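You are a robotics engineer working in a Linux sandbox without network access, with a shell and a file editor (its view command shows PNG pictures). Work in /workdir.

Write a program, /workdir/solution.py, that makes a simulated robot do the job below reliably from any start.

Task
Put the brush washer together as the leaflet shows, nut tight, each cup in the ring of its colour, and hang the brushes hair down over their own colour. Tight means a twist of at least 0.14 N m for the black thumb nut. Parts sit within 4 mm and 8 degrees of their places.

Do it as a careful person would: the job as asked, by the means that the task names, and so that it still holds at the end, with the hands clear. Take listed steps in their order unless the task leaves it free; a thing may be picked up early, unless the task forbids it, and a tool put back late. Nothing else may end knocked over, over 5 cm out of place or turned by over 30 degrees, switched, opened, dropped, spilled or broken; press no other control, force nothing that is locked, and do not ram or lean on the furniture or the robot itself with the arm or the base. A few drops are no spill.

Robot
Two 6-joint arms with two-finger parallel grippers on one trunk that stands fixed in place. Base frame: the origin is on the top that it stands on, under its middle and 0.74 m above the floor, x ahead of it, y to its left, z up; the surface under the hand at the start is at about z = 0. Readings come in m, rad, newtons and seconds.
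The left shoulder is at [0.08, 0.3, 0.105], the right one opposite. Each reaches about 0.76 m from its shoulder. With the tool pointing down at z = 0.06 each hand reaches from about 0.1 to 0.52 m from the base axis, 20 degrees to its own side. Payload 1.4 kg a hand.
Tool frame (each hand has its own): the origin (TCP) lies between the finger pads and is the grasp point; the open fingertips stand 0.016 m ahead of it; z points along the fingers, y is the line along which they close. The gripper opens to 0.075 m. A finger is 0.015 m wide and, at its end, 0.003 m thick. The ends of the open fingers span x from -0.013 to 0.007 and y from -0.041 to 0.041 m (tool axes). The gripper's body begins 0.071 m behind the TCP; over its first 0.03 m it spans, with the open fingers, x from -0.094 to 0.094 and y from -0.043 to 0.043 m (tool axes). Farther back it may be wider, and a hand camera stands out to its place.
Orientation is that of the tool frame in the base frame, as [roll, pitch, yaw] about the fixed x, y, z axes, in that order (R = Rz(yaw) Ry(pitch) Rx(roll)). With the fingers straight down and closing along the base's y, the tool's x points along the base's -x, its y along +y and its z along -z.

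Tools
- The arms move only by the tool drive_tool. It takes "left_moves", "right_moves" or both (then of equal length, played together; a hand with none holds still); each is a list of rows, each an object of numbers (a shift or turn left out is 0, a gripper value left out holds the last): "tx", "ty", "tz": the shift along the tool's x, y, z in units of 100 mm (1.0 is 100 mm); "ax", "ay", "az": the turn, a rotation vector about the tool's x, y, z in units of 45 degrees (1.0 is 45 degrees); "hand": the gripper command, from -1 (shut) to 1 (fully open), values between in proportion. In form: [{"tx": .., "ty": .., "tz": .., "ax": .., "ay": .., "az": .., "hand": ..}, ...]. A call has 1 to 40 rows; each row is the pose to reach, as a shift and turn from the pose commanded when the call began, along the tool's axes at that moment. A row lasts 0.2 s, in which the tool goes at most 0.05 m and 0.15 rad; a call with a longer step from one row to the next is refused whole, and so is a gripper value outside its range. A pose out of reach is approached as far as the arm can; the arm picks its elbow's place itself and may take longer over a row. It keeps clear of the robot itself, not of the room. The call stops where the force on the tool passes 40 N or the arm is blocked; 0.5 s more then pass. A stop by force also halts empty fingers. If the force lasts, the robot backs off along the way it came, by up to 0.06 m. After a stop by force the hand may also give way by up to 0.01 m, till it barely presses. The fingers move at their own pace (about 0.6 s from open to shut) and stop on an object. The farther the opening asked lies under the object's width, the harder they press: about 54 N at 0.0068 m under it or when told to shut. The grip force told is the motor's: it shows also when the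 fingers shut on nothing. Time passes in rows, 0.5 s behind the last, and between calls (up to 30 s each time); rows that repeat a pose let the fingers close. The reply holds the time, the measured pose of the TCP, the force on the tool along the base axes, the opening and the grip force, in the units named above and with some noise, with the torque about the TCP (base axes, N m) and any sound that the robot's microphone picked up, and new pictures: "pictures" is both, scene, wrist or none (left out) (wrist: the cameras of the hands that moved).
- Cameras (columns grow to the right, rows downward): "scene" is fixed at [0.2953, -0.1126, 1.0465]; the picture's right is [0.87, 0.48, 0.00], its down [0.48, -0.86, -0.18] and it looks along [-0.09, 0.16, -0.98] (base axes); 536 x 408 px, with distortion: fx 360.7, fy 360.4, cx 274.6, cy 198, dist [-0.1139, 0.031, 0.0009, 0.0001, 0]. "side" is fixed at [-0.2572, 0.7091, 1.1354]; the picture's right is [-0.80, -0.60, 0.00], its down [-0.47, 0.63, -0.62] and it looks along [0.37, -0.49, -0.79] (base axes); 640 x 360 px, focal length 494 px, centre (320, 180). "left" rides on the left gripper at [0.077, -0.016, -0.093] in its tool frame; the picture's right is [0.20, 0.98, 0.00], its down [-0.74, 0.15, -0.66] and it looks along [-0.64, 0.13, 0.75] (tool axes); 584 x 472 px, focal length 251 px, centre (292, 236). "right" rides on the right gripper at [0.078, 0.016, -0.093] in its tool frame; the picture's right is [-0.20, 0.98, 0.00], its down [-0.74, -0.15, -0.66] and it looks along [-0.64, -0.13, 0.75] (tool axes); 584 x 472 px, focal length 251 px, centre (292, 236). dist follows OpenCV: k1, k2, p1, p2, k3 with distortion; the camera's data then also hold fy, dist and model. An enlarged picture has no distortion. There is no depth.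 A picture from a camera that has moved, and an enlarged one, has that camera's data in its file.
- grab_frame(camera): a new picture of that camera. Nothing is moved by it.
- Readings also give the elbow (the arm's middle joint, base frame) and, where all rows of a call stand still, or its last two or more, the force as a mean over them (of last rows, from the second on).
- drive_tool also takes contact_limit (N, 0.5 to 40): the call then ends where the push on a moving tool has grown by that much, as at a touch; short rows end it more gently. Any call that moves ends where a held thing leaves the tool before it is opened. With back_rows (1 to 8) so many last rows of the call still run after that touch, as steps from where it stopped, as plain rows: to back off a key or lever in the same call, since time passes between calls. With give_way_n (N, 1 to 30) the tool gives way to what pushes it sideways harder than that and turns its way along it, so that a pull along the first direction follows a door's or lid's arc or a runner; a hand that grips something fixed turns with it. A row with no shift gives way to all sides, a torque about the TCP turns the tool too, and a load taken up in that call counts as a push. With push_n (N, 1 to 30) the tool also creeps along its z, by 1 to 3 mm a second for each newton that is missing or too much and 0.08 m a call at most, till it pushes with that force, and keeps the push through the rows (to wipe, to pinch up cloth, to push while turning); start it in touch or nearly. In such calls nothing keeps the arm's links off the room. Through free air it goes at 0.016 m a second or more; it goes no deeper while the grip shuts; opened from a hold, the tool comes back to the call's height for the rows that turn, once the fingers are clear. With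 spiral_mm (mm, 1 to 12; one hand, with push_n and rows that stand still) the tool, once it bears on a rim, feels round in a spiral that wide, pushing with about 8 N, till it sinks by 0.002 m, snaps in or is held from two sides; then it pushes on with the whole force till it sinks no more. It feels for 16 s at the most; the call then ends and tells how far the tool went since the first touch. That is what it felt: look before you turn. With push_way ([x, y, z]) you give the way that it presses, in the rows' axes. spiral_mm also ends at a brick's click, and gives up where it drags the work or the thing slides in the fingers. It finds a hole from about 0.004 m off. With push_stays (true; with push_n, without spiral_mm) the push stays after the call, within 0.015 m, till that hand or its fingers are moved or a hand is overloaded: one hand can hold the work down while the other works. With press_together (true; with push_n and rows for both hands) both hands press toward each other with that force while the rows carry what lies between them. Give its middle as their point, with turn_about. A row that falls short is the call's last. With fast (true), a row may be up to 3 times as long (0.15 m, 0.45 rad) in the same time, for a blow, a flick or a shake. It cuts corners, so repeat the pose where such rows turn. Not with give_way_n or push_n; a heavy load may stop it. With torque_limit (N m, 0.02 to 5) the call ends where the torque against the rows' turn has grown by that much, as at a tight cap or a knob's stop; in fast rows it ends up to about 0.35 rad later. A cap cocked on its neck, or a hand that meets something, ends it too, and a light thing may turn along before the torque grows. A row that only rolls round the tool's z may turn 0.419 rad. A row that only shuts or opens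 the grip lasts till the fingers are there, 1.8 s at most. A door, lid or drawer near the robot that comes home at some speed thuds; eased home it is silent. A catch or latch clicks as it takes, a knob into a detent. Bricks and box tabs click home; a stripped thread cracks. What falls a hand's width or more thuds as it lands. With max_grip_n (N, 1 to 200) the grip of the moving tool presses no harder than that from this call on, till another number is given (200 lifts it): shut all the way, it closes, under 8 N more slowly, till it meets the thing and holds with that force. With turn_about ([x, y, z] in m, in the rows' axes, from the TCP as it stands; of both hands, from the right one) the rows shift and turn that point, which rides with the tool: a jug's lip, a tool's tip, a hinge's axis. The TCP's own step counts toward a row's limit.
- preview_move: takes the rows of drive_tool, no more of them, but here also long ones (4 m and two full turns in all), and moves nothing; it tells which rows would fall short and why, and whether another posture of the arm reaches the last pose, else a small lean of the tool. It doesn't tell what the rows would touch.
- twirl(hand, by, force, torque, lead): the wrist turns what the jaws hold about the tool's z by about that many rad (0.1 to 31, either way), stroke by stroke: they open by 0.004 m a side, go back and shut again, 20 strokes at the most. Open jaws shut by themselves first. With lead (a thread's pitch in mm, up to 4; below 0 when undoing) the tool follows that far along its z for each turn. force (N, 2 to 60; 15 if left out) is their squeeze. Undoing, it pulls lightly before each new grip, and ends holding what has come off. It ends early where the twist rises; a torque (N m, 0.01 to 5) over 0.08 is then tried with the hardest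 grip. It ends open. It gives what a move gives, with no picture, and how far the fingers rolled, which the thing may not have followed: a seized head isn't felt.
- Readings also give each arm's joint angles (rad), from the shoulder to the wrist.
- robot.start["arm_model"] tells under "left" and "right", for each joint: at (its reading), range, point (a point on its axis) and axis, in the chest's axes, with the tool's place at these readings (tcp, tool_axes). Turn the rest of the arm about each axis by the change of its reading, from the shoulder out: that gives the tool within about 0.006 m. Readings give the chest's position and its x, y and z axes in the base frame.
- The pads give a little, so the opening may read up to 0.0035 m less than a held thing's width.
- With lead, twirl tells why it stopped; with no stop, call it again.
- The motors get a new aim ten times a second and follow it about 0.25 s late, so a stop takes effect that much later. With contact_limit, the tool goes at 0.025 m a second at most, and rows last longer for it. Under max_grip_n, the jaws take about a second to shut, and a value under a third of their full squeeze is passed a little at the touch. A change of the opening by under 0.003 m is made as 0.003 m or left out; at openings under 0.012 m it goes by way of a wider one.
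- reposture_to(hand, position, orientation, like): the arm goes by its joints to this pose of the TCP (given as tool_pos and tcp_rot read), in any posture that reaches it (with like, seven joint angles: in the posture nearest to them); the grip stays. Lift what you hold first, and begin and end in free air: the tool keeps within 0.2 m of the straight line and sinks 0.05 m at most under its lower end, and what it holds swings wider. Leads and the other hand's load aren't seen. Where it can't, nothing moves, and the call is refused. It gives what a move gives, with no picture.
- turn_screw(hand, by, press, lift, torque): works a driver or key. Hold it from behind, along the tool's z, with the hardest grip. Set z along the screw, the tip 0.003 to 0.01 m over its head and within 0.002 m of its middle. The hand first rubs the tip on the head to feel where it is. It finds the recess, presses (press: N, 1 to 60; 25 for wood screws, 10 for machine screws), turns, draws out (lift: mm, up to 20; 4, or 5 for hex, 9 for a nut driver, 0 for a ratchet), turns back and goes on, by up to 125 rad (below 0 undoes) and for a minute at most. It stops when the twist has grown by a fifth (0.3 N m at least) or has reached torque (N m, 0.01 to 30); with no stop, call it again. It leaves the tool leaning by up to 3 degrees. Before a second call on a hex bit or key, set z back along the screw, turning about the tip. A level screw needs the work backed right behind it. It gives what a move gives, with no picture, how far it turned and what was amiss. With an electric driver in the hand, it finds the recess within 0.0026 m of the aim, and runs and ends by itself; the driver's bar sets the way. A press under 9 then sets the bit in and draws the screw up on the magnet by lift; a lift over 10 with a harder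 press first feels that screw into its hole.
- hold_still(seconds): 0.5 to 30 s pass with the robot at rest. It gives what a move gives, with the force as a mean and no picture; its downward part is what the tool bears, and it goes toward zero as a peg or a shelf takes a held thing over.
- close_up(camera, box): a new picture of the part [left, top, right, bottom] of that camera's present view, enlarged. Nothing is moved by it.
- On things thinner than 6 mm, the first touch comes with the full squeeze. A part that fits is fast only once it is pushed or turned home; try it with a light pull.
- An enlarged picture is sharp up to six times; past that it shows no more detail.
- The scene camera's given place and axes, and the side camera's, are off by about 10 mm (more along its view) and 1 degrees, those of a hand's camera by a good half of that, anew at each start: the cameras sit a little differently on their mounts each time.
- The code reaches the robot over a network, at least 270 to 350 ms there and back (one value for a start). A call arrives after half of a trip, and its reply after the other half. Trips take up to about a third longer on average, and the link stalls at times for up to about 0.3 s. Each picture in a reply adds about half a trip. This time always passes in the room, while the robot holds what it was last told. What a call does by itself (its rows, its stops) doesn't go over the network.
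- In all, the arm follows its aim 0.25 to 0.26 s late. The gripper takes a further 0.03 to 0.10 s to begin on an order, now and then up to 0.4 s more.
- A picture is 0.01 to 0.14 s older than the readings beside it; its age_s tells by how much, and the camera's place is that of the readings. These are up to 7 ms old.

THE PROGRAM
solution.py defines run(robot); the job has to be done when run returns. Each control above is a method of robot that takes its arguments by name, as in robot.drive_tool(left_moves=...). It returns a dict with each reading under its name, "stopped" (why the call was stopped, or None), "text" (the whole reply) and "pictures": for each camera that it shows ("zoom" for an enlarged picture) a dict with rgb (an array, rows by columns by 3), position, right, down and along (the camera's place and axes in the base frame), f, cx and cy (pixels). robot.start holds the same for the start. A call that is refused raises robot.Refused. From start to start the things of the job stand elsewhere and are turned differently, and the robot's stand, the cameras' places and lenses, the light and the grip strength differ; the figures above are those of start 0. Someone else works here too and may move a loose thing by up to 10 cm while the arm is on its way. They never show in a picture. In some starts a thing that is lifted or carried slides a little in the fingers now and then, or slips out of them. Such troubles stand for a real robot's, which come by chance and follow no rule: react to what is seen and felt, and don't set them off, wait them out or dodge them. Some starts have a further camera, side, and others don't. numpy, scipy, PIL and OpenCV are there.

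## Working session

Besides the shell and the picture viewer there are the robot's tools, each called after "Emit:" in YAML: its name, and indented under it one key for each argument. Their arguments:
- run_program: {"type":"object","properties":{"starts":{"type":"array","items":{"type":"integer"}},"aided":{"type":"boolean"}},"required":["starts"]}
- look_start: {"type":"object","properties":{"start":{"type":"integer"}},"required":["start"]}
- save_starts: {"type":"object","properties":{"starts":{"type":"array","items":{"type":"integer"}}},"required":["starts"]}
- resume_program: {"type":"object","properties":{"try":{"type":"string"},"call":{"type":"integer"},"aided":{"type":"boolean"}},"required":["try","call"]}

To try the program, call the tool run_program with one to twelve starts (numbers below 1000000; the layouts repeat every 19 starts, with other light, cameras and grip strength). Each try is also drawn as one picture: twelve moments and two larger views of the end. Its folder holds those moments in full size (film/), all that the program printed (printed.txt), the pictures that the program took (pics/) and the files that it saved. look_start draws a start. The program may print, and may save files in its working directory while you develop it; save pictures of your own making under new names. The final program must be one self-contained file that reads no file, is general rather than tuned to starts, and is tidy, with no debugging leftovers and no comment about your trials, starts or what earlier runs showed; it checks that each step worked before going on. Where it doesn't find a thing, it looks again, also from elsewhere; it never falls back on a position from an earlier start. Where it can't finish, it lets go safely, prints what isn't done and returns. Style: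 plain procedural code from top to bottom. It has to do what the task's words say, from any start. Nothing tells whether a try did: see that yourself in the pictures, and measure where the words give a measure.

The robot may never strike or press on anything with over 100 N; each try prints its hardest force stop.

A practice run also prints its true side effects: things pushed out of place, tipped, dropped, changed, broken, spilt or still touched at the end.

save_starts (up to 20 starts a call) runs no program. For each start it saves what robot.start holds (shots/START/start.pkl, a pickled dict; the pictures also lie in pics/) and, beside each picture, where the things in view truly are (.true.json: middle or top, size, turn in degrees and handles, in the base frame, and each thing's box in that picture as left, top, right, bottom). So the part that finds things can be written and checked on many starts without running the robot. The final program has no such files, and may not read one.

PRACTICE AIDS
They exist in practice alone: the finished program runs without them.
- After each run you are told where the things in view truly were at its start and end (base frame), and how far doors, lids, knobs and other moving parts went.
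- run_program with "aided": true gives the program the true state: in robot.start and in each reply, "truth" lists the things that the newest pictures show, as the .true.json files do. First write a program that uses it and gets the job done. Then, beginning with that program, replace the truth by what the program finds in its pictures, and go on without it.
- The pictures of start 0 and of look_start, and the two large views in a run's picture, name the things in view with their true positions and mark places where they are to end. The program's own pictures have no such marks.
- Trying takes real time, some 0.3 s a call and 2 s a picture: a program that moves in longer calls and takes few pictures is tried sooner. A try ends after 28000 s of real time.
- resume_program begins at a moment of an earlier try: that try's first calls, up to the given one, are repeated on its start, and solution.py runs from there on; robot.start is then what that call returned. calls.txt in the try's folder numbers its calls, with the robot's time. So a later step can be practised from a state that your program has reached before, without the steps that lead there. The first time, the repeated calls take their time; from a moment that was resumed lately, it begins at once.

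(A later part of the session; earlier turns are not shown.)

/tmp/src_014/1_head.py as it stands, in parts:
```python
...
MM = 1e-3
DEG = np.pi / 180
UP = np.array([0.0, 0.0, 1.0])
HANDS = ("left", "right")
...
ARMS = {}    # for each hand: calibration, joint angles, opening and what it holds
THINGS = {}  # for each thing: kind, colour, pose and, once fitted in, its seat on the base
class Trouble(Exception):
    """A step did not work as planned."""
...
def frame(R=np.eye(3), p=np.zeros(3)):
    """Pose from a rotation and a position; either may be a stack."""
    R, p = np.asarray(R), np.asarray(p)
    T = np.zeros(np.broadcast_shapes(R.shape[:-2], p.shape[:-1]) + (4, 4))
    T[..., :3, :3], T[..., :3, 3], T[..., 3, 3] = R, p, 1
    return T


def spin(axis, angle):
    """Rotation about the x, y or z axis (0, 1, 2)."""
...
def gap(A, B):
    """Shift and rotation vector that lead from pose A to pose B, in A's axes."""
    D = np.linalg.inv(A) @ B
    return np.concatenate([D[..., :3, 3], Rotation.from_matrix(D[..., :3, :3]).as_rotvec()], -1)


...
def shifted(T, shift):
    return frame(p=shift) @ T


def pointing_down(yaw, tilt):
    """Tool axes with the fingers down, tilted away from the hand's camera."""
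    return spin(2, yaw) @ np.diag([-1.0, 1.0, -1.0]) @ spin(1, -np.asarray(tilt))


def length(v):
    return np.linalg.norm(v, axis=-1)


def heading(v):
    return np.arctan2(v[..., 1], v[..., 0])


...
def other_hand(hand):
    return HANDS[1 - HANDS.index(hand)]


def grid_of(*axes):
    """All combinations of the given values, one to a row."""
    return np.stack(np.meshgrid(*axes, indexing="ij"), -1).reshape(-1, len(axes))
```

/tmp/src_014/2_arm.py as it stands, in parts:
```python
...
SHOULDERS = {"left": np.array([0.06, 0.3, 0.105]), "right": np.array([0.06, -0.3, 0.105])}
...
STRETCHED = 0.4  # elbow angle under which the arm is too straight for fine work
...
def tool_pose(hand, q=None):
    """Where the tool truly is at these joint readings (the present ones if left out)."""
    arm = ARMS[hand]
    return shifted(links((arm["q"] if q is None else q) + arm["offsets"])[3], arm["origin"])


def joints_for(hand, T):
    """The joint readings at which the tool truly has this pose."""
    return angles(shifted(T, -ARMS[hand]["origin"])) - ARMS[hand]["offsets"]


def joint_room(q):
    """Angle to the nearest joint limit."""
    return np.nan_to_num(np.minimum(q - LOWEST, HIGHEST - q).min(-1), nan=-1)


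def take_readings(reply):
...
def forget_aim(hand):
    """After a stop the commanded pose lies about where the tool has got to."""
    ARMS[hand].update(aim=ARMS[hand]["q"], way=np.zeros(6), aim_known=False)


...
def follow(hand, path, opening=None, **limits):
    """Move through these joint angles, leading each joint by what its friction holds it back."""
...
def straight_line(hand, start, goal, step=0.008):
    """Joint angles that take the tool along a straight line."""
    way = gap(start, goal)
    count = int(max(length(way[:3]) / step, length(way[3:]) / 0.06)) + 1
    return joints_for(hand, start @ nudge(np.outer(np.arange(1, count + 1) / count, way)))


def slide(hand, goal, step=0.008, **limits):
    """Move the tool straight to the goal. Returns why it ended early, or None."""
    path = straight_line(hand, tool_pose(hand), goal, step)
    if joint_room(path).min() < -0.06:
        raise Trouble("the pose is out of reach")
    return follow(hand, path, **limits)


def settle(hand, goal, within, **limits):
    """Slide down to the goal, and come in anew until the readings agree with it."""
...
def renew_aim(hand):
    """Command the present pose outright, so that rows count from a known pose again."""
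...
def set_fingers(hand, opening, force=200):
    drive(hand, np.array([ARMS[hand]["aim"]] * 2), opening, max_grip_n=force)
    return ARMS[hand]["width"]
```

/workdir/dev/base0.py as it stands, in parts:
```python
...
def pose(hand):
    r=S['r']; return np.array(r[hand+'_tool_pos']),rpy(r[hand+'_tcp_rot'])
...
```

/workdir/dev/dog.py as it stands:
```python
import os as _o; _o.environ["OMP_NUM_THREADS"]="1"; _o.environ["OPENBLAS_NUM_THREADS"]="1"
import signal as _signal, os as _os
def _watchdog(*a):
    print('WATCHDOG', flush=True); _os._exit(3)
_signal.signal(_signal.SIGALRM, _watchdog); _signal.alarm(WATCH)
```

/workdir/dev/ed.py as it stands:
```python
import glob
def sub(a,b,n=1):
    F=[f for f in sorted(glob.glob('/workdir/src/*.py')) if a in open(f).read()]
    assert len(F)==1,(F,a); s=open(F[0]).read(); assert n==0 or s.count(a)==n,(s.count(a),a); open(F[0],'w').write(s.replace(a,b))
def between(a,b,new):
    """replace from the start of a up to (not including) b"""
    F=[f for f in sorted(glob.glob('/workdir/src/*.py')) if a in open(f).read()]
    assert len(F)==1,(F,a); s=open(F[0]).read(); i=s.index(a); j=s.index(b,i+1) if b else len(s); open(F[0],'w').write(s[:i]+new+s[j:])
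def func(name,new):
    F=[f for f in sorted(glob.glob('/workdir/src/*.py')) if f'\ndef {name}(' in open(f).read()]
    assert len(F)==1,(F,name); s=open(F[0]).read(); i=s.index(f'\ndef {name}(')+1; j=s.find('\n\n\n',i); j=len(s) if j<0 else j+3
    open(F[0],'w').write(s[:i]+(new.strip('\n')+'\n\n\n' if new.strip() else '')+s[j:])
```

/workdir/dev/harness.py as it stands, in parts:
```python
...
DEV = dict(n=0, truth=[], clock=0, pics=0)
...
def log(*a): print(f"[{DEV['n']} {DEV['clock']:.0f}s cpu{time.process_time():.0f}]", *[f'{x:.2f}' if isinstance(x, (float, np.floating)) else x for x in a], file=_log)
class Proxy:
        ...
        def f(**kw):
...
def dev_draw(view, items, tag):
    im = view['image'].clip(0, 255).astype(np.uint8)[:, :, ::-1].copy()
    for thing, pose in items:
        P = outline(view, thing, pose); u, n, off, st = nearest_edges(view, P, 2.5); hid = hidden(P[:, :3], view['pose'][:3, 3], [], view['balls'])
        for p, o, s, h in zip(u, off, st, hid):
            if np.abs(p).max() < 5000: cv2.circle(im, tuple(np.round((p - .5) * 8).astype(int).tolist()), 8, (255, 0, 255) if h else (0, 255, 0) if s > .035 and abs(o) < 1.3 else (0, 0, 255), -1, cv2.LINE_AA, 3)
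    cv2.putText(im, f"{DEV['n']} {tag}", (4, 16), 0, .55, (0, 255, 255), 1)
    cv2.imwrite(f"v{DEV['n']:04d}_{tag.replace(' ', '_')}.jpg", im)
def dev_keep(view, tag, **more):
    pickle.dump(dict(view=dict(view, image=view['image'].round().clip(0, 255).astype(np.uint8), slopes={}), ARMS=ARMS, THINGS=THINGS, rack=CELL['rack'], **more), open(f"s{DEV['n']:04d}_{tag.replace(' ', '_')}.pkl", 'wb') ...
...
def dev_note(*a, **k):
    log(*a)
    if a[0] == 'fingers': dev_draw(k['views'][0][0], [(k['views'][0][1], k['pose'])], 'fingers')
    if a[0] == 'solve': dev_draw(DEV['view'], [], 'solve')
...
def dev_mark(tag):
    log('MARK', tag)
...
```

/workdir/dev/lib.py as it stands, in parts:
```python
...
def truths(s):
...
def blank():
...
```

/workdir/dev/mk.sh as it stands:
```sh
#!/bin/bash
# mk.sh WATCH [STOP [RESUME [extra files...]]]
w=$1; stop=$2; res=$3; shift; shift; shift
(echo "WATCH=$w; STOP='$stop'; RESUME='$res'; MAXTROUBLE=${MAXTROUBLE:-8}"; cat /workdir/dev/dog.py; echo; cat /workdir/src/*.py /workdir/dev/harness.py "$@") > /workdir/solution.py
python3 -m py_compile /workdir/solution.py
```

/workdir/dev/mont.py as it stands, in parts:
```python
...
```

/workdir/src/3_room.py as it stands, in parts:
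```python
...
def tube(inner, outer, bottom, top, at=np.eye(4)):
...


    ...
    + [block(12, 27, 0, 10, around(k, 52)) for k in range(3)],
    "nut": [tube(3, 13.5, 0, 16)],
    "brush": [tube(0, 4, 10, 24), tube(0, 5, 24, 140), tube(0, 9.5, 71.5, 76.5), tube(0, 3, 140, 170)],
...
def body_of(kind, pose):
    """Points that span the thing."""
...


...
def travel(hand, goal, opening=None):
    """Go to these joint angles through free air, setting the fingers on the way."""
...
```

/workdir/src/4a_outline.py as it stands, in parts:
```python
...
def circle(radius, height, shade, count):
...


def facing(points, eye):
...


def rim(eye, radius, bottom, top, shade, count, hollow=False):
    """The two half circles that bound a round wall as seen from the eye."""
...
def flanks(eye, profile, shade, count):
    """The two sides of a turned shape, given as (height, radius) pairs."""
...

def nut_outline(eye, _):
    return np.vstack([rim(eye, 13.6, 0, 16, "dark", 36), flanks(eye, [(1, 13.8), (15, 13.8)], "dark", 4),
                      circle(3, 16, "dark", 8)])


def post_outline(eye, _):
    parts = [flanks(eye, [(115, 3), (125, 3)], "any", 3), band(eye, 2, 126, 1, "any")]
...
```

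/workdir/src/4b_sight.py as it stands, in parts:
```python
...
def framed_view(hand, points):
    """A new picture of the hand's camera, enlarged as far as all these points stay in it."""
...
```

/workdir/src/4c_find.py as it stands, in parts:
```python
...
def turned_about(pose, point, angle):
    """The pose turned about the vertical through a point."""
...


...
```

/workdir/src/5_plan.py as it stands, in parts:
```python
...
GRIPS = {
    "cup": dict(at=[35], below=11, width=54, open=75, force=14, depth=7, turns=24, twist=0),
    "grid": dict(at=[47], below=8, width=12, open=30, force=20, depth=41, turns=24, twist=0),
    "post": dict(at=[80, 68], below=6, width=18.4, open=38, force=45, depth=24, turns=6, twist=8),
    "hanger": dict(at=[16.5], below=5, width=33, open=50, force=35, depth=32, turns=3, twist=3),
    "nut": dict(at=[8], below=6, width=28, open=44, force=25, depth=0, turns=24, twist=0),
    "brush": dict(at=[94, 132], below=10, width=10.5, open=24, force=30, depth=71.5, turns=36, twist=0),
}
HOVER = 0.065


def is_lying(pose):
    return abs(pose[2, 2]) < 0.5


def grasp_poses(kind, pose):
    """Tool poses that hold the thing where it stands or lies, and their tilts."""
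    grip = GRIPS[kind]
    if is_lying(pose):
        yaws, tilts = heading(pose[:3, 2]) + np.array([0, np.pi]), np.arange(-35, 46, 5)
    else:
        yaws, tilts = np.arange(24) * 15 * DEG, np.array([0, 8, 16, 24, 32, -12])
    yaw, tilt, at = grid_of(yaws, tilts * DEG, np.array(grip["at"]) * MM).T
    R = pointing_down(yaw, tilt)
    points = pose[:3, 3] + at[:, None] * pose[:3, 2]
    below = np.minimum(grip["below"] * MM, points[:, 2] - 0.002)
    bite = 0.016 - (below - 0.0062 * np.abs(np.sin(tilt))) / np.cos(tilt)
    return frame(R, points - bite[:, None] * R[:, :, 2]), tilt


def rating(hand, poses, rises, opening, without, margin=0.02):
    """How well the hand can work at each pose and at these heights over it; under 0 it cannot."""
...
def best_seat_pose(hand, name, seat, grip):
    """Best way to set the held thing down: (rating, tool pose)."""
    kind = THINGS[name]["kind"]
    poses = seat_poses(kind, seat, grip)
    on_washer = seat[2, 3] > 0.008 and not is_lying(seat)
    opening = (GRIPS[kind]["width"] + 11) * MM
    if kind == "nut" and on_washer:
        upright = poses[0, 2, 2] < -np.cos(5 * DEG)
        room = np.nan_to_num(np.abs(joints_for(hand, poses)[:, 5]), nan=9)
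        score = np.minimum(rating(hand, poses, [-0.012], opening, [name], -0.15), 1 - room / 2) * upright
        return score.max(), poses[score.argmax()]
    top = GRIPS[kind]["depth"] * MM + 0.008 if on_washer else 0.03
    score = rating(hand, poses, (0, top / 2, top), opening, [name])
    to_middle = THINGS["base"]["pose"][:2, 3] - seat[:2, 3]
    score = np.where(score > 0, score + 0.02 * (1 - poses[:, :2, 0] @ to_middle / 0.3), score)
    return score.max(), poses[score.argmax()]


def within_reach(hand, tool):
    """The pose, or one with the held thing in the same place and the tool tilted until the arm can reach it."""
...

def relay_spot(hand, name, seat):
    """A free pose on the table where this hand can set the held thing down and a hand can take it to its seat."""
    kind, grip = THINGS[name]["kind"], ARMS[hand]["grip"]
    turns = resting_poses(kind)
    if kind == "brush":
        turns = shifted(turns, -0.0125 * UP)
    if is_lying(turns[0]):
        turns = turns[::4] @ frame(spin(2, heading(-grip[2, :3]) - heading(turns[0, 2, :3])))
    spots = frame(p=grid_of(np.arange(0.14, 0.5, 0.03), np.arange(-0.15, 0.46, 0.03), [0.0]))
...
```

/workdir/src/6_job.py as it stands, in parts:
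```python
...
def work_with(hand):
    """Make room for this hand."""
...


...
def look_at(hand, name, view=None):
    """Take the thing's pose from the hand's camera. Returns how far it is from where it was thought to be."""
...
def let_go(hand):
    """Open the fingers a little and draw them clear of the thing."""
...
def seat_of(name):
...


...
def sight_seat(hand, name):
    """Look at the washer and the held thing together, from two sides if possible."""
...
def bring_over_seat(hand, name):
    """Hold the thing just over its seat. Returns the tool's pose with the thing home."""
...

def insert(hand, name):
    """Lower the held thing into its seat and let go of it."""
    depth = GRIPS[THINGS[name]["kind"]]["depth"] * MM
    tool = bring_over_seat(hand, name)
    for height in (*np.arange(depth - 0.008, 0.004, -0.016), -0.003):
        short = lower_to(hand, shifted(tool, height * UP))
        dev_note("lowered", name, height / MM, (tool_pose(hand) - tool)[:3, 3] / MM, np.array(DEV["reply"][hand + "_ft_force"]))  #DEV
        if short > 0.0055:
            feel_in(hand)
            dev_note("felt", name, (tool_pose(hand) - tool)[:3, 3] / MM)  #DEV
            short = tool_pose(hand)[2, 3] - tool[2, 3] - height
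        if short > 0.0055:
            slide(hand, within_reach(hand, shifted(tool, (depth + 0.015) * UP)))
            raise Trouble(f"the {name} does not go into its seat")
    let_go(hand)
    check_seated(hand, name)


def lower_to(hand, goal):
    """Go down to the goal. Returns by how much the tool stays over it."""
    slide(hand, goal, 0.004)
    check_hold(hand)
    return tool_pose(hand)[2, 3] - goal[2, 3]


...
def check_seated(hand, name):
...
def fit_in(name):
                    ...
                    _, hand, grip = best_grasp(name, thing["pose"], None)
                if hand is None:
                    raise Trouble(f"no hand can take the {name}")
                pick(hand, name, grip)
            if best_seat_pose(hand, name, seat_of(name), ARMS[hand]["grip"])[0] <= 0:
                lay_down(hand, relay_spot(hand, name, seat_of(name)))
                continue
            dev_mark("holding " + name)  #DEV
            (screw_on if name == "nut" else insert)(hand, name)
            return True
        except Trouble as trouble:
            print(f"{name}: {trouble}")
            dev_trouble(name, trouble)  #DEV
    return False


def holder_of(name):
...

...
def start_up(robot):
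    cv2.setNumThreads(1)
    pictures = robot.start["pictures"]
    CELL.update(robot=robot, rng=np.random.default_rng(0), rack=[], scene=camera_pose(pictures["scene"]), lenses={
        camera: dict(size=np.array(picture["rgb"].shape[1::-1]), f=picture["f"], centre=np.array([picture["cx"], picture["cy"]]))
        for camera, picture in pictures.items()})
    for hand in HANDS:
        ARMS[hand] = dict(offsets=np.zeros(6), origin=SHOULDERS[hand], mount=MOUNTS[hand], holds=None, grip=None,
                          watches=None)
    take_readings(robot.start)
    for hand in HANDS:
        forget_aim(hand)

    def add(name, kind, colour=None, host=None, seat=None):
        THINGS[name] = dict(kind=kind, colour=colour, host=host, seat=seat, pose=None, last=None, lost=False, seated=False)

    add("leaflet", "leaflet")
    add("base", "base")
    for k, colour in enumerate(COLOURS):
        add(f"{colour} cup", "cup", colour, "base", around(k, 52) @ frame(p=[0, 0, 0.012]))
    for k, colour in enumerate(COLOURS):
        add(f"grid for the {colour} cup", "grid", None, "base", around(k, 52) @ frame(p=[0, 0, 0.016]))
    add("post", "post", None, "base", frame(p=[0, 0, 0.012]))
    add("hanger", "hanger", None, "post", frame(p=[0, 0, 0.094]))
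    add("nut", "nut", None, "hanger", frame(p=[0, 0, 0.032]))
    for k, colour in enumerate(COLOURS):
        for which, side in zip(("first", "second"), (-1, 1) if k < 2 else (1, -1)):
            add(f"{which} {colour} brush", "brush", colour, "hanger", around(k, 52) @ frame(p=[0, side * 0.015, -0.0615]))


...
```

Emit:
resume_program:
  try: "015_start1"
  call: 135
  aided: true

```text
start 1: the program ran to its end; ended at 391 s after 17 calls; force stops 0; side effects: bw post is still touched; picture: runs/017_start1/film.png
truly, at the start (base frame, m): brush washer base middle [0.29, 0.099, 0.018], turned -94.0 degrees; blue rinsing cup middle [0.316, -0.062, 0.023], turned -96.0 degrees; rinsing grid middle [0.104, -0.088, 0.027], turned -24.0 degrees; blue ringed brush middle [0.309, 0.304, 0.022], turned -99.0 degrees; blue ringed brush middle [0.323, 0.396, 0.022], turned -99.0 degrees; red rinsing cup middle [0.393, -0.068, 0.023], turned -90.0 degrees; rinsing grid middle [0.232, -0.087, 0.027], turned 57.0 degrees; red ringed brush middle [0.299, 0.243, 0.022], turned -99.0 degrees; red ringed brush middle [0.318, 0.366, 0.022], turned -99.0 degrees; yellow rinsing cup middle [0.102, 0.072, 0.023], turned -96.0 degrees; rinsing grid middle [0.4, -0.187, 0.027], turned -147.0 degrees; yellow ringed brush middle [0.304, 0.274, 0.022], turned -99.0 degrees; yellow ringed brush middle [0.313, 0.335, 0.022], turned -99.0 degrees; hexagonal post middle [0.427, 0.115, 0.008], turned 91.0 degrees; three-armed hanger middle [0.503, 0.334, 0.01], turned 95.0 degrees; black thumb nut middle [0.444, 0.009, 0.008], turned -129.0 degrees
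truly, at the end (base frame, m): brush washer base middle [0.29, 0.099, 0.018], turned -94.0 degrees; blue rinsing cup middle [0.316, -0.062, 0.023], turned -96.0 degrees; rinsing grid middle [0.104, -0.088, 0.027], turned -24.0 degrees; blue ringed brush middle [0.309, 0.304, 0.022], turned -99.0 degrees; blue ringed brush middle [0.323, 0.396, 0.022], turned -99.0 degrees; red rinsing cup middle [0.393, -0.068, 0.023], turned -90.0 degrees; rinsing grid middle [0.232, -0.087, 0.027], turned 57.0 degrees; red ringed brush middle [0.299, 0.243, 0.022], turned -99.0 degrees; red ringed brush middle [0.318, 0.366, 0.022], turned -99.0 degrees; yellow rinsing cup middle [0.102, 0.072, 0.023], turned -96.0 degrees; rinsing grid middle [0.4, -0.187, 0.027], turned -147.0 degrees; yellow ringed brush middle [0.304, 0.274, 0.022], turned -99.0 degrees; yellow ringed brush middle [0.313, 0.335, 0.022], turned -99.0 degrees; hexagonal post middle [0.29, 0.1, 0.075], turned 23.0 degrees; three-armed hanger middle [0.288, 0.104, 0.116], turned 26.0 degrees; black thumb nut middle [0.308, 0.05, 0.02], turned -90.0 degrees
), opening, **limits)
  File "solution.py", line 185, in drive
    reply = take_readings(CELL["robot"].drive_tool(**{hand + "_moves": rows}, **limits))
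                          ~~~~~~~~~~~~~~~~~~~~~~~~^^^^^^^^^^^^^^^^^^^^^^^^^^^^^^^^^^^^^
  File "solution.py", line 1753, in f
    try: r = getattr(s.r, k)(**kw)
             ~~~~~~~~~~~~~~~^^^^^^
           ~~~~~~~~~~~~^^
Refused: row 1 steps farther than a row can; nothing moved
```

```bash
cd /workdir/runs/017_start1; grep -v "  stop" log.txt | cut -c1-250; grep -i "sound" replies.txt | head
```

```text
[0 0s cpu1] resume /workdir/runs/015_start1/ck0135.pkl 9.04
[137 343s cpu1] down nut [  0.  -2. 146.] 49.00 1 post 26.00 hanger 28.00 base [290.  99.  18.] -94.00 tool [  1.2  -1.6 153.2] roll 1.00 w 26.90
[138 361s cpu1] None
[139 361s cpu1] felt nut [  1.  -1. 146.] 48.00 3 post 26.00 hanger 28.00 base [290.  99.  18.] -94.00 tool [  2.3  -1.  151.6] roll 1.00 w 26.90
[141 363s cpu1] open nut [ 18. -49.  20.] -90.00 0 post 26.00 hanger 28.00 base [290.  99.  18.] -94.00 tool [  0.1  -4.9 139.9] roll 1.00 w 46.00
[141 363s cpu1] range ......xxxxxxxxxxxxxxxxxxxxxxxxxxxxxxxxx...............xxxxxxxx [[ -6.1   0.3  16.9  13.7  -0.  -18.9]
 [ -6.2   1.7  15.3  13.8  -0.  -10.4]]
[144 374s cpu1] ready nut [ 18. -49.  20.] -90.00 0 post 26.00 hanger 28.00 base [290.  99.  18.] -94.00 tool [  1.7   1.1 151.7] roll -1.12 w 46.00
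[146 382s cpu1] stroke 0 stopped in row 6 (left hand): the held thing left the tool; the commanded pose is now the measured one w 4.50 F [0.2 0.1 0.7] [-0.2 -0.3  0.1] tool [  0.1   0.7 154.5] -0.47
[148 383s cpu1] stroke0 nut [ 18. -49.  20.] -90.00 0 post 24.00 hanger 26.00 base [290.  99.  18.] -94.00 tool [  0.4   0.7 153.9] roll -0.47 w 43.50
[152 391s cpu1] REFUSED drive_tool row 1 steps farther than a row can; nothing moved
[152 391s cpu1] Traceback (most recent call last):
  File "solution.py", line 1829, in run
    if 'resumed' in globals(): return resumed(robot)
                                      ~~~~~~~^^^^^^^
  File "solution.py", line 1859, in resumed
  File "solution.py", line 203, in follow
    return drive(hand, np.array(aims), opening, **limits)
  File "solution.py", line 185, in drive
    reply = take_readings(CELL["robot"].drive_tool(**{hand + "_moves": rows}, **limits))
                          ~~~~~~~~~~~~~~~~~~~~~~~~^^^^^^^^^^^^^^^^^^^^^^^^^^^^^^^^^^^^^
  File "solution.py", line 1753, in f
    try: r = getattr(s.r, k)(**kw)
             ~~~~~~~~~~~~~~~^^^^^^
           ~~~~~~~~~~~~^^
Refused: row 1 steps farther than a row can; nothing moved

[152 391s cpu1] finished
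```

```bash
cd /workdir; ls runs/017_start1 runs/017_start1/pics runs/016_start1/pics | head -60; python3 - <<'EOF'
import cv2,numpy as np,glob
def crop(f,x,y,h=70):
    im=cv2.imread(f); c=im[y-h:y+h,x-h:x+h]; c=(255*(c/255.)**.55).astype(np.uint8)
    return cv2.resize(c,(490,490),interpolation=cv2.INTER_CUBIC)[::-1,::-1]
A=sorted(glob.glob('runs/016_start1/pics/*.png')); B=sorted(glob.glob('runs/017_start1/pics/*.png'))
print(A[:4],B)
ims=[crop(A[0],300,320),crop(A[4],300,320),crop(A[5],300,320),crop(B[1],300,320),crop(B[2],300,320),crop(B[3],300,320)]
cv2.imwrite('view/a.png',np.vstack([np.hstack(ims[:3]),np.hstack(ims[3:])]))
EOF
```

```text
runs/016_start1/pics:
165_zoom.json
165_zoom.png
167_zoom.json
167_zoom.png
169_zoom.json
169_zoom.png
171_zoom.json
171_zoom.png
173_zoom.json
173_zoom.png
176_zoom.json
176_zoom.png
179_zoom.json
179_zoom.png
182_zoom.json
182_zoom.png
185_zoom.json
185_zoom.png
188_zoom.json
188_zoom.png
190_zoom.json
190_zoom.png
193_zoom.json
193_zoom.png
195_zoom.json
195_zoom.png
198_zoom.json
198_zoom.png

runs/017_start1:
calls.txt
film
film.png
log.txt
pics
printed.txt
replies.txt
s0137_down.pkl
s0139_felt.pkl
s0141_open.pkl
s0144_ready.pkl
s0148_stroke0.pkl
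solution.py
truth.txt
v0137_down.jpg
v0139_felt.jpg
v0141_open.jpg
v0144_ready.jpg
v0148_stroke0.jpg

runs/017_start1/pics:
166_zoom.json
166_zoom.png
168_zoom.json
168_zoom.png
171_zoom.json
171_zoom.png
173_zoom.json
173_zoom.png
['runs/016_start1/pics/165_zoom.png', 'runs/016_start1/pics/167_zoom.png', 'runs/016_start1/pics/169_zoom.png', 'runs/016_start1/pics/171_zoom.png'] ['runs/017_start1/pics/166_zoom.png', 'runs/017_start1/pics/168_zoom.png', 'runs/017_start1/pics/171_zoom.png', 'runs/017_start1/pics/173_zoom.png', 'runs/017_start1/pics/176_zoom.png', 'runs/017_start1/pics/181_zoom.png']
```

View /workdir/view/a.png

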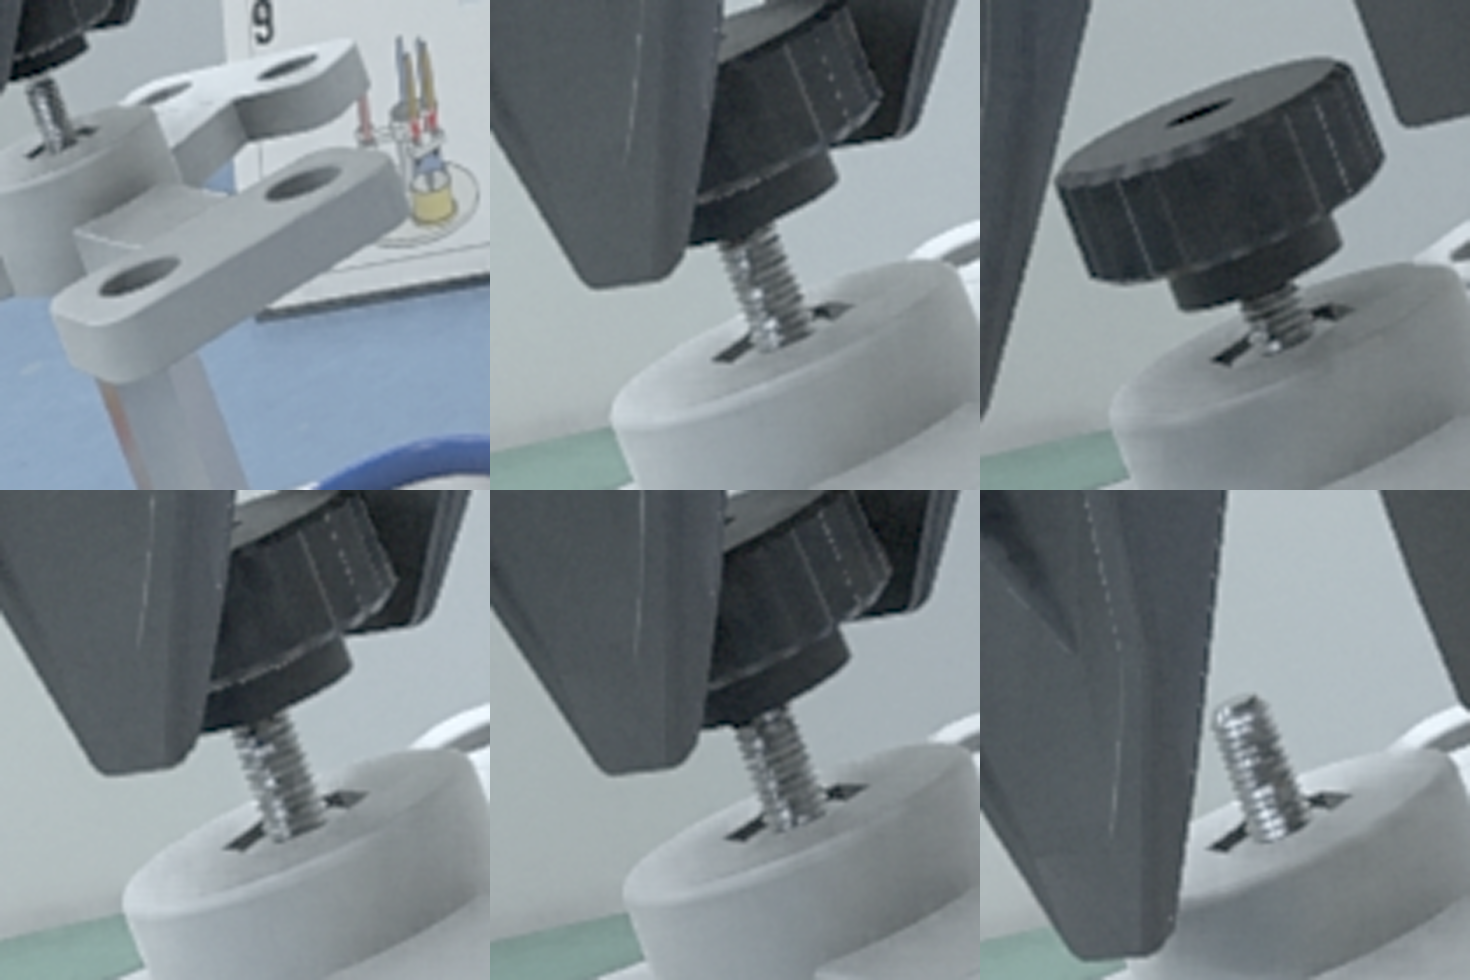

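```bash
cd /workdir; cat > /tmp/e.py <<'EOF'
import sys; sys.path.insert(0,'/workdir/dev')
from ed import *
func('nut_outline','''
def nut_outline(eye, _):
    boss = circle(7.5, 0, "dark", 16)
    return np.vstack([rim(eye, 13.7, 6, 16, "dark", 36), flanks(eye, [(7, 13.9), (15, 13.9)], "dark", 4),
                      circle(3, 16, "dark", 8), boss[facing(boss, eye)], flanks(eye, [(0.5, 7.5), (5, 7.5)], "dark", 2)])
''')
sub('"nut": [tube(3, 13.5, 0, 16)],','"nut": [tube(3, 13.5, 6, 16), tube(0, 7.5, 0, 6)],')
sub('"nut": dict(at=[8], below=6,','"nut": dict(at=[11], below=7,')
EOF
python3 /tmp/e.py
cat > /tmp/nut0.py <<'EOF'
def tell(tag, hand):
    w = other_hand(hand); v = framed_view(w, body_of('hanger', THINGS['hanger']['pose'])); dev_draw(v, [], tag); dev_keep(v, tag, truth=DEV['truth'])
    T = {t['name']: t for t in DEV['truth']}
    b = np.array(T['brush washer base']['centre']); n = T.get('black thumb nut')
    log(tag, 'nut', n and (np.array(n['centre']) - b * [1, 1, 0]) / MM, n and n['yaw'], n and n['tilt'], 'top', (T['three-armed hanger']['handles'][0] - b)[:2] / MM, 'post', T['hexagonal post']['yaw'], 'hanger', T['three-armed hanger']['yaw'], 'base', b[:2] / MM, T['brush washer base']['yaw'], 'tool', (tool_pose(hand)[:3, 3] - THINGS['base']['pose'][:3, 3]) / MM, 'roll', ARMS[hand]['q'][5], 'w', ARMS[hand]['width'] / MM)
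EOF
cat > /tmp/nut.py <<'EOF'
def resumed(robot):
    hand = holder_of('nut'); arm = ARMS[hand]
    sight_seat(hand, 'nut'); sight_seat(hand, 'nut')
    tool = tool_pose(hand); held = tool @ arm['grip']
    goal = shifted(tool, seat_of('nut')[:3, 3] - held[:3, 3])
    pts = grid_of(np.arange(-2, 3), np.arange(-2, 3), [0]) * 1.0 * MM; pts = pts[np.argsort(length(pts))][:21]
    sunk = 0
    for p in pts:
        slide(hand, shifted(goal, p + 3 * MM * UP), 0.003)
        a = (tool_pose(hand) - goal)[:3, 3] / MM
        slide(hand, shifted(goal, p - 4 * MM * UP), 0.002)
        d = (tool_pose(hand) - goal)[:3, 3] / MM
        log('peck', p[:2] / MM, a, d, np.array(DEV['reply'][hand + '_ft_force']))
        if d[2] < -2:
            slide(hand, shifted(goal, p - 10 * MM * UP), 0.002); log('deeper', (tool_pose(hand) - goal)[:3, 3] / MM, np.array(DEV['reply'][hand + '_ft_force'])); tell('sunk', hand)
            sunk += 1
            if sunk > 3: break
        slide(hand, shifted(goal, p + 4 * MM * UP), 0.004)
    slide(hand, shifted(goal, 3 * MM * UP), 0.003); slide(hand, shifted(goal, -4 * MM * UP), 0.002); tell('down', hand)
    for k in range(6):
        T = turned_about(shifted(goal, -5 * MM * UP), seat_of('nut')[:3, 3], 0.35 * (k + 1) * (1 if k < 0 else -1) * 0.45)
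        slide(hand, T); log('turn', k, (tool_pose(hand) - goal)[:3, 3] / MM, np.array(DEV['reply'][hand + '_ft_force']))
    tell('turned', hand)
EOF
dev/mk.sh 900 "" "015_start1" /tmp/nut0.py /tmp/nut.py
```

```text
(no output)
```

Emit:
resume_program:
  try: "015_start1"
  call: 135
  aided: true

```text
start 1: the program ran to its end; ended at 386 s after 36 calls; force stops 0; side effects: bw nut is still touched; picture: runs/018_start1/film.png
truly, at the start (base frame, m): brush washer base middle [0.29, 0.099, 0.018], turned -94.0 degrees; blue rinsing cup middle [0.316, -0.062, 0.023], turned -96.0 degrees; rinsing grid middle [0.104, -0.088, 0.027], turned -24.0 degrees; blue ringed brush middle [0.309, 0.304, 0.022], turned -99.0 degrees; blue ringed brush middle [0.323, 0.396, 0.022], turned -99.0 degrees; red rinsing cup middle [0.393, -0.068, 0.023], turned -90.0 degrees; rinsing grid middle [0.232, -0.087, 0.027], turned 57.0 degrees; red ringed brush middle [0.299, 0.243, 0.022], turned -99.0 degrees; red ringed brush middle [0.318, 0.366, 0.022], turned -99.0 degrees; yellow rinsing cup middle [0.102, 0.072, 0.023], turned -96.0 degrees; rinsing grid middle [0.4, -0.187, 0.027], turned -147.0 degrees; yellow ringed brush middle [0.304, 0.274, 0.022], turned -99.0 degrees; yellow ringed brush middle [0.313, 0.335, 0.022], turned -99.0 degrees; hexagonal post middle [0.427, 0.115, 0.008], turned 91.0 degrees; three-armed hanger middle [0.503, 0.334, 0.01], turned 95.0 degrees; black thumb nut middle [0.444, 0.009, 0.008], turned -129.0 degrees
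truly, at the end (base frame, m): brush washer base middle [0.29, 0.099, 0.018], turned -94.0 degrees; blue rinsing cup middle [0.316, -0.062, 0.023], turned -96.0 degrees; rinsing grid middle [0.104, -0.088, 0.027], turned -24.0 degrees; blue ringed brush middle [0.309, 0.304, 0.022], turned -99.0 degrees; blue ringed brush middle [0.323, 0.396, 0.022], turned -99.0 degrees; red rinsing cup middle [0.393, -0.068, 0.023], turned -90.0 degrees; rinsing grid middle [0.232, -0.087, 0.027], turned 57.0 degrees; red ringed brush middle [0.299, 0.243, 0.022], turned -99.0 degrees; red ringed brush middle [0.318, 0.366, 0.022], turned -99.0 degrees; yellow rinsing cup middle [0.102, 0.072, 0.023], turned -96.0 degrees; rinsing grid middle [0.4, -0.187, 0.027], turned -147.0 degrees; yellow ringed brush middle [0.304, 0.274, 0.022], turned -99.0 degrees; yellow ringed brush middle [0.313, 0.335, 0.022], turned -99.0 degrees; hexagonal post middle [0.29, 0.099, 0.075], turned 23.0 degrees; three-armed hanger middle [0.289, 0.103, 0.116], turned 24.0 degrees; black thumb nut middle [0.291, 0.099, 0.14], turned -4.0 degrees
```

```bash
cd /workdir/runs/018_start1; cat log.txt | cut -c1-220; grep -i "sound" replies.txt | head
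```

```text
[0 0s cpu1] resume /workdir/runs/015_start1/ck0135.pkl 9.04
[136 0s cpu1] seen base 0.96 moved [0.2 0.2 0.1] [ 0. -0. -0.] err[-2.4  0.7  0.6] tilt0
[137 0s cpu1] watched 0.92 [ 2.5  0.3  0.2  0.  -0.1 -0.3]
[137 0s cpu1] held nut 2 0.72 [ 1.3  0.2 -1.4 -0.1 -0.9 -0. ] rel[1.4 1.4 0.5] tilt1 mytilt 0.62
[137 0s cpu1] checked hanger 2 0.87 [ 0.   0.1 -0.   0. ] rel[ 1.1  1.1 -0.1] tilt0
[138 0s cpu2] seen base 0.97 moved [ 0. -0.  0.] [ 0. -0. -0.] err[-2.4  0.6  0.6] tilt0
[139 0s cpu2] watched 0.91 [ 2.4  0.3  0.3 -0.  -0.1 -0.3]
[139 0s cpu2] held nut 2 0.69 [ 0.1  0.  -0.1 -0.1 -0.3 -0. ] rel[1.4 1.4 0.3] tilt1 mytilt 0.50
[139 0s cpu2] checked hanger 2 0.86 [-0.  0. -0. -0.] rel[ 1.   1.1 -0.1] tilt0
[141 348s cpu2] peck [0. 0.] [ 0.3 -0.5  1.7] [-0.1  0.2 -0.3] [ 1.5 -2.5  2.3]
[144 352s cpu2] peck [-1.  0.] [-0.6 -0.9  3.4] [-1.4 -0.5 -3.7] [ 1.7 -1.7  1.9]
[145 354s cpu2] deeper [-0.4  0.4 -5.9] [ 1.3 -1.1  4.1]
[146 354s cpu2] sunk nut [ -1.   0. 140.] 49.00 0 top [0. 0.] post 26.00 hanger 28.00 base [290.  99.] -94.00 tool [  0.8   0.8 147.4] roll 1.00 w 26.90
[149 359s cpu2] peck [ 0. -1.] [-0.7 -1.2  1.8] [ 0.3 -0.1 -5.6] [ 1.9 -2.   0.8]
[150 360s cpu2] deeper [-0.8 -0.8 -6.1] [ 0.6 -0.8  4.9]
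[151 360s cpu2] sunk nut [  0.   0. 140.] 49.00 0 top [0. 0.] post 26.00 hanger 28.00 base [290.  99.] -94.00 tool [  0.4  -0.3 147.3] roll 1.00 w 26.90
[154 365s cpu2] peck [0. 1.] [ 0.3 -0.3 -1. ] [-0.2 -0.4 -5.8] [ 1.7 -1.4  1.5]
[155 366s cpu2] deeper [-0.7 -0.  -6.1] [-0.1 -0.5  2.7]
[156 366s cpu3] sunk nut [ -1.   0. 140.] 49.00 0 top [0. 0.] post 26.00 hanger 28.00 base [290.  99.] -94.00 tool [  0.5   0.4 147.2] roll 1.00 w 26.90
[159 371s cpu3] peck [1. 0.] [ 1.3 -0.8  0.5] [ 1.2 -1.1 -5.5] [ 0.5 -1.1  1.3]
[160 372s cpu3] deeper [-0.6  0.5 -6.3] [ 0.7 -1.1  4.2]
[161 372s cpu3] sunk nut [ -1.   1. 140.] 49.00 0 top [0. 1.] post 26.00 hanger 28.00 base [290.  99.] -94.00 tool [  0.6   0.9 147.1] roll 1.00 w 26.90
[164 376s cpu3] down nut [  0.   0. 140.] 50.00 0 top [0. 0.] post 27.00 hanger 29.00 base [290.  99.] -94.00 tool [  1.    0.2 148.1] roll 1.00 w 26.90
[165 378s cpu3] turn 0 [-0.7 -0.9 -5.8] [ 0.2 -1.   0.8]
[166 380s cpu3] turn 1 [-0.6 -0.4 -5.7] [ 0.7 -0.9  0.4]
[167 381s cpu3] turn 2 [-0.6 -0.2 -5.8] [ 1.6 -4.  -0.4]
[168 383s cpu3] turn 3 [-0.5 -0.2 -5.8] [ 0.6 -0.5  0.4]
[169 384s cpu3] turn 4 [ 0.   0.3 -6. ] [ 0.6 -0.8 -0.9]
[170 386s cpu3] turn 5 [ 0.2  0.  -6.1] [ 1.3 -1.8 -0.2]
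[171 386s cpu3] turned nut [  1.   0. 140.] -4.00 1 top [1. 0.] post 23.00 hanger 24.00 base [290.  99.] -94.00 tool [  1.4   0.5 147.2] roll 1.93 w 26.90
[171 386s cpu3] finished
```

```bash
cd /workdir; cat > /tmp/r.py <<'EOF'
import sys; sys.path.insert(0,'/workdir/dev')
from lib import *
blank()
print([ (truths(s)['base']['pose'][:2,3]*1000).round().astype(int).tolist() for s in range(19)])
yaws=np.arange(-np.pi,np.pi,.1)
for z in (.153,.147):
  for off in (0,3,6):
    ARMS['left']['offsets']=np.array([0,0,0,-off*DEG,0,0])
    row=[]
    for r in np.arange(.12,.54,.03):
        q=joints_for('left',frame(pointing_down(yaws,0),SHOULDERS['left']*[1,1,0]+[r,0,z]))
        ok=(joint_room(q)>0)&(q[:,2]>STRETCHED)
        row.append('%d:%.1f(%.2f)'%(r*100,ok.sum()*.1,np.nanmin(q[:,3])))
    print(z,off,*row)
EOF
OMP_NUM_THREADS=1 python3 /tmp/r.py
```

```text
[[306, 100], [290, 99], [331, 112], [325, 200], [281, 55], [279, 49], [337, 105], [326, 193], [325, 50], [299, 55], [329, 106], [253, 104], [325, 100], [283, 56], [322, 105], [320, 102], [341, 89], [341, 95], [337, 199]]
0.153 0 12:1.8(1.51) 15:3.4(1.47) 18:4.6(1.44) 21:4.5(1.43) 24:4.4(1.43) 27:4.4(1.43) 30:4.4(1.43) 32:4.4(1.43) 36:2.3(1.44) 39:0.8(1.47) 42:0.0(1.52) 44:0.0(1.60) 48:0.0(1.73) 51:0.0(nan) 54:0.0(nan)
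0.153 3 12:0.0(1.57) 15:1.6(1.52) 18:3.2(1.50) 21:4.5(1.48) 24:4.4(1.48) 27:4.4(1.48) 30:4.4(1.48) 32:2.4(1.48) 36:0.9(1.50) 39:0.0(1.52) 42:0.0(1.57) 44:0.0(1.65) 48:0.0(1.79) 51:0.0(nan) 54:0.0(nan)
0.153 6 12:0.0(1.62) 15:0.0(1.58) 18:0.0(1.55) 21:1.2(1.53) 24:3.0(1.53) 27:2.3(1.53) 30:0.8(1.53) 32:0.0(1.53) 36:0.0(1.55) 39:0.0(1.58) 42:0.0(1.62) 44:0.0(1.70) 48:0.0(1.84) 51:0.0(nan) 54:0.0(nan)
0.147 0 12:2.6(1.49) 15:4.0(1.45) 18:4.6(1.42) 21:4.5(1.41) 24:4.4(1.40) 27:4.4(1.40) 30:4.4(1.40) 32:4.4(1.40) 36:3.0(1.42) 39:1.4(1.45) 42:0.0(1.49) 44:0.0(1.57) 48:0.0(1.69) 51:0.0(nan) 54:0.0(nan)
0.147 3 12:0.0(1.54) 15:2.6(1.50) 18:4.0(1.47) 21:4.5(1.46) 24:4.4(1.46) 27:4.4(1.46) 30:4.4(1.46) 32:3.6(1.46) 36:1.6(1.47) 39:0.2(1.50) 42:0.0(1.55) 44:0.0(1.62) 48:0.0(1.74) 51:0.0(nan) 54:0.0(nan)
0.147 6 12:0.0(1.60) 15:0.0(1.55) 18:1.8(1.52) 21:3.4(1.51) 24:4.4(1.51) 27:4.4(1.51) 30:2.8(1.51) 32:1.2(1.51) 36:0.0(1.52) 39:0.0(1.55) 42:0.0(1.60) 44:0.0(1.67) 48:0.0(1.80) 51:0.0(nan) 54:0.0(nan)/tmp/r.py:13: RuntimeWarning: All-NaN slice encountered
  row.append('%d:%.1f(%.2f)'%(r*100,ok.sum()*.1,np.nanmin(q[:,3])))
```

```bash
cd /workdir; cat > /tmp/e.py <<'EOF'
import sys; sys.path.insert(0,'/workdir/dev')
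from ed import *
sub('''    "nut": dict(at=[11], below=7, width=28, open=44, force=25, depth=0, turns=24, twist=0),''',
    '''    "nut": dict(at=[11], below=5.5, width=28, open=46, force=25, depth=6, turns=24, twist=0),''')
func('grasp_poses','''
def holding_poses(kind, pose, yaw, tilt, at):
    """Tool poses with these headings and tilts that hold the thing at these places on its axis."""
    R = pointing_down(yaw, tilt)
    points = pose[:3, 3] + at[:, None] * pose[:3, 2]
    below = np.minimum(GRIPS[kind]["below"] * MM, points[:, 2] - 0.002)
    bite = 0.016 - (below - 0.0062 * np.abs(np.sin(tilt))) / np.cos(tilt)
    return frame(R, points - bite[:, None] * R[:, :, 2])


def grasp_poses(kind, pose):
    """Tool poses that hold the thing where it stands or lies, and their tilts."""
    if is_lying(pose):
        yaws, tilts = heading(pose[:3, 2]) + np.array([0, np.pi]), np.arange(-35, 46, 5)
    else:
        yaws, tilts = np.arange(24) * 15 * DEG, np.array([0, 8, 16, 24, 32, -12])
    yaw, tilt, at = grid_of(yaws, tilts * DEG, np.array(GRIPS[kind]["at"]) * MM).T
    return holding_poses(kind, pose, yaw, tilt, at), tilt
''')
between('''    if kind == "nut" and on_washer:''','''    top = GRIPS[kind]["depth"]''','')
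sub('''def relay_spot(''','''def best_stroke(pose):
    """The hand and the tool poses for a long clockwise turn round the nut, with little tilt."""
    best = (0, None, None)
    for hand in HANDS:
        for tilt in np.array([0, 5, 10, 16, 24, -8, -16]) * DEG:
            poses = holding_poses("nut", pose, *grid_of(-np.arange(80) * 0.12, tilt, GRIPS["nut"]["at"][0] * MM).T)
            able = rating(hand, poses, [0.0], GRIPS["nut"]["open"] * MM, ["nut"], margin=0.04) > 0
            for run in np.split(np.arange(len(poses)), np.flatnonzero(np.diff(able)) + 1):
                run = run[max(0, len(run) // 2 - 13):][:26]
                best = max(best, (able[run].sum() * (1 - abs(tilt)), hand, poses[run]), key=lambda item: item[0])
    if best[0] < 4:
        raise Trouble("no hand can turn the nut")
    return best[1:]


def relay_spot(''')
func('insert','''
def insert(hand, name):
    """Lower the held thing into its seat, trying round about where it does not go in, and let go of it."""
    sizes = GRIPS[THINGS[name]["kind"]]
    depth = sizes["depth"] * MM
    aim = tool = bring_over_seat(hand, name)
    seat = (tool @ ARMS[hand]["grip"])[:3, 3]
    tries = [shifted(turned_about(tool, seat, (k % 3 - 1) * 2.5 * DEG * (sizes["turns"] < 10)),
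                     spin(2, 2.4 * k)[:, 0] * 0.7 * (k + 1.5) ** 0.5 * MM) for k in range(14)]
    for height in (*np.arange(depth - 0.008, 0.004, -0.016), -0.003):
        while lower_to(hand, shifted(aim, height * UP)) > 0.0058:
            lifted = (tool_pose(hand)[2, 3] - tool[2, 3] + 0.004) * UP
            dev_note("blocked", name, height / MM, (tool_pose(hand) - tool)[:3, 3] / MM, np.array(DEV["reply"][hand + "_ft_force"]))  #DEV
            if not tries:
                slide(hand, within_reach(hand, shifted(tool, (depth + 0.015) * UP)))
                raise Trouble(f"the {name} does not go into its seat")
            above, aim = shifted(aim, lifted), tries.pop(0)
            follow(hand, [*straight_line(hand, tool_pose(hand), above, 0.003), joints_for(hand, shifted(aim, lifted))])
    dev_note("lowered", name, (tool_pose(hand) - tool)[:3, 3] / MM, np.array(DEV["reply"][hand + "_ft_force"]))  #DEV
    let_go(hand)
    check_seated(hand, name)
''')
func('feel_in','')
sub('(screw_on if name == "nut" else insert)(hand, name)','insert(hand, name)')
func('screw_on','''
def turn_nut(hand, stroke):
    """Grip the nut, turn it through the stroke and go back. Returns the turn, and whether the twist ended it."""
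    arm, sizes = ARMS[hand], GRIPS["nut"]
    path = joints_for(hand, stroke)
    gripped = abs(set_fingers(hand, 0, NUT_SQUEEZE) / MM - sizes["width"]) < 4
    stop = gripped and follow(hand, path[1:], torque_limit=NUT_TWIST)
    reached = length(path - arm["q"]).argmin()
    dev_note("stroke", reached, len(path), stop, np.array(DEV["reply"][hand + "_moment"]) * 10, np.array(DEV["reply"][hand + "_ft_force"]), (tool_pose(hand) - stroke[reached])[:3, 3] / MM)  #DEV
    set_fingers(hand, sizes["open"] * MM)
    if not gripped:
        raise Trouble("the fingers have not got the nut")
    if stop:
        renew_aim(hand)
    follow(hand, [*path[reached:0:-2], path[0]], fast=True)
    return abs(gap(stroke[0], stroke[reached])[5]), bool(stop) and "torque" in stop


def tighten():
    """Run the nut down its thread until it twice resists the full twist from the start of a stroke."""
    nut = THINGS["nut"]
    nut["seat"] = NUT_HOME
    hand, stroke = best_stroke(seat_of("nut"))
    work_with(hand)
    ARMS[hand]["grip"] = np.linalg.inv(stroke[0]) @ seat_of("nut")
    travel(hand, joints_for(hand, within_reach(hand, shifted(stroke[0], 0.04 * UP))), GRIPS["nut"]["open"] * MM)
    planned = seat_of("nut")
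    if look_at(hand, "base") > 0.02:
        raise Trouble("the washer has been moved")
    stroke = shifted(stroke, (seat_of("nut") - planned)[:3, 3])
    settle(hand, stroke[0], (1.5, 1.5, 2.5))
    firm = turned = 0
    while firm < 2 and turned < 70:
        turn, twisted = turn_nut(hand, stroke)
        firm, turned = (firm + 1) * (twisted and turn < 0.4), turned + max(turn, 0.5)
    dev_note("turned", turned)  #DEV
    return hand, stroke
''')
sub('add("nut", "nut", None, "hanger", frame(p=[0, 0, 0.032]))','add("nut", "nut", None, "hanger", shifted(NUT_HOME, 0.006 * UP))')
sub('''HOVER = 0.065
''','''HOVER = 0.065
NUT_HOME = frame(p=[0, 0, 0.020])  # the tight nut on the hanger; it is set on 6 mm higher
NUT_TWIST = 0.12  # N m
NUT_SQUEEZE = 12  # N
''')
EOF
python3 /tmp/e.py
cat > /tmp/nut.py <<'EOF'
def resumed(robot):
    hand = holder_of('nut'); arm = ARMS[hand]
    insert(hand, 'nut'); dev_mark('nut on')
    hand, stroke = tighten(); place = ARMS[other_hand(hand)]
    dev_mark('nut down')
    travel(other_hand(hand), WQ); tell('down', hand)
    for tq in (0.1, 0.14, 0.2, 0.26, 0.33, 0.42, 0.55, 0.8):
        slide(hand, stroke[10])
        r = take_readings(robot.twirl(hand=hand, by=2, force=15, torque=tq)); forget_aim(hand)
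        log(tq, r['stopped'], r['text'].split('\n')[-3:][1:]); tell(f'twirl{tq}', hand); renew_aim(hand)
WQ = np.array([1.5, -0.5, 2.1, 0.9, -0.6, 0.9])
EOF
dev/mk.sh 900 "" "015_start1" /tmp/nut0.py /tmp/nut.py
```

```text
(no output)
```

Emit:
resume_program:
  try: "015_start1"
  call: 135
  aided: true

```text
start 1: the program ran to its end; ended at 747 s after 115 calls; force stops 0; side effects: none; picture: runs/019_start1/film.png
truly, at the start (base frame, m): brush washer base middle [0.29, 0.099, 0.018], turned -94.0 degrees; blue rinsing cup middle [0.316, -0.062, 0.023], turned -96.0 degrees; rinsing grid middle [0.104, -0.088, 0.027], turned -24.0 degrees; blue ringed brush middle [0.309, 0.304, 0.022], turned -99.0 degrees; blue ringed brush middle [0.323, 0.396, 0.022], turned -99.0 degrees; red rinsing cup middle [0.393, -0.068, 0.023], turned -90.0 degrees; rinsing grid middle [0.232, -0.087, 0.027], turned 57.0 degrees; red ringed brush middle [0.299, 0.243, 0.022], turned -99.0 degrees; red ringed brush middle [0.318, 0.366, 0.022], turned -99.0 degrees; yellow rinsing cup middle [0.102, 0.072, 0.023], turned -96.0 degrees; rinsing grid middle [0.4, -0.187, 0.027], turned -147.0 degrees; yellow ringed brush middle [0.304, 0.274, 0.022], turned -99.0 degrees; yellow ringed brush middle [0.313, 0.335, 0.022], turned -99.0 degrees; hexagonal post middle [0.427, 0.115, 0.008], turned 91.0 degrees; three-armed hanger middle [0.503, 0.334, 0.01], turned 95.0 degrees; black thumb nut middle [0.444, 0.009, 0.008], turned -129.0 degrees
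truly, at the end (base frame, m): brush washer base middle [0.29, 0.099, 0.018], turned -94.0 degrees; blue rinsing cup middle [0.316, -0.062, 0.023], turned -96.0 degrees; rinsing grid middle [0.104, -0.088, 0.027], turned -24.0 degrees; blue ringed brush middle [0.309, 0.304, 0.022], turned -99.0 degrees; blue ringed brush middle [0.323, 0.396, 0.022], turned -99.0 degrees; red rinsing cup middle [0.393, -0.068, 0.023], turned -90.0 degrees; rinsing grid middle [0.232, -0.087, 0.027], turned 57.0 degrees; red ringed brush middle [0.299, 0.243, 0.022], turned -99.0 degrees; red ringed brush middle [0.318, 0.366, 0.022], turned -99.0 degrees; yellow rinsing cup middle [0.102, 0.072, 0.023], turned -96.0 degrees; rinsing grid middle [0.4, -0.187, 0.027], turned -147.0 degrees; yellow ringed brush middle [0.304, 0.274, 0.022], turned -99.0 degrees; yellow ringed brush middle [0.313, 0.335, 0.022], turned -99.0 degrees; hexagonal post middle [0.29, 0.099, 0.075], turned 22.0 degrees; three-armed hanger middle [0.289, 0.104, 0.116], turned 15.0 degrees; black thumb nut middle [0.29, 0.099, 0.134], turned 104.0 degrees
```

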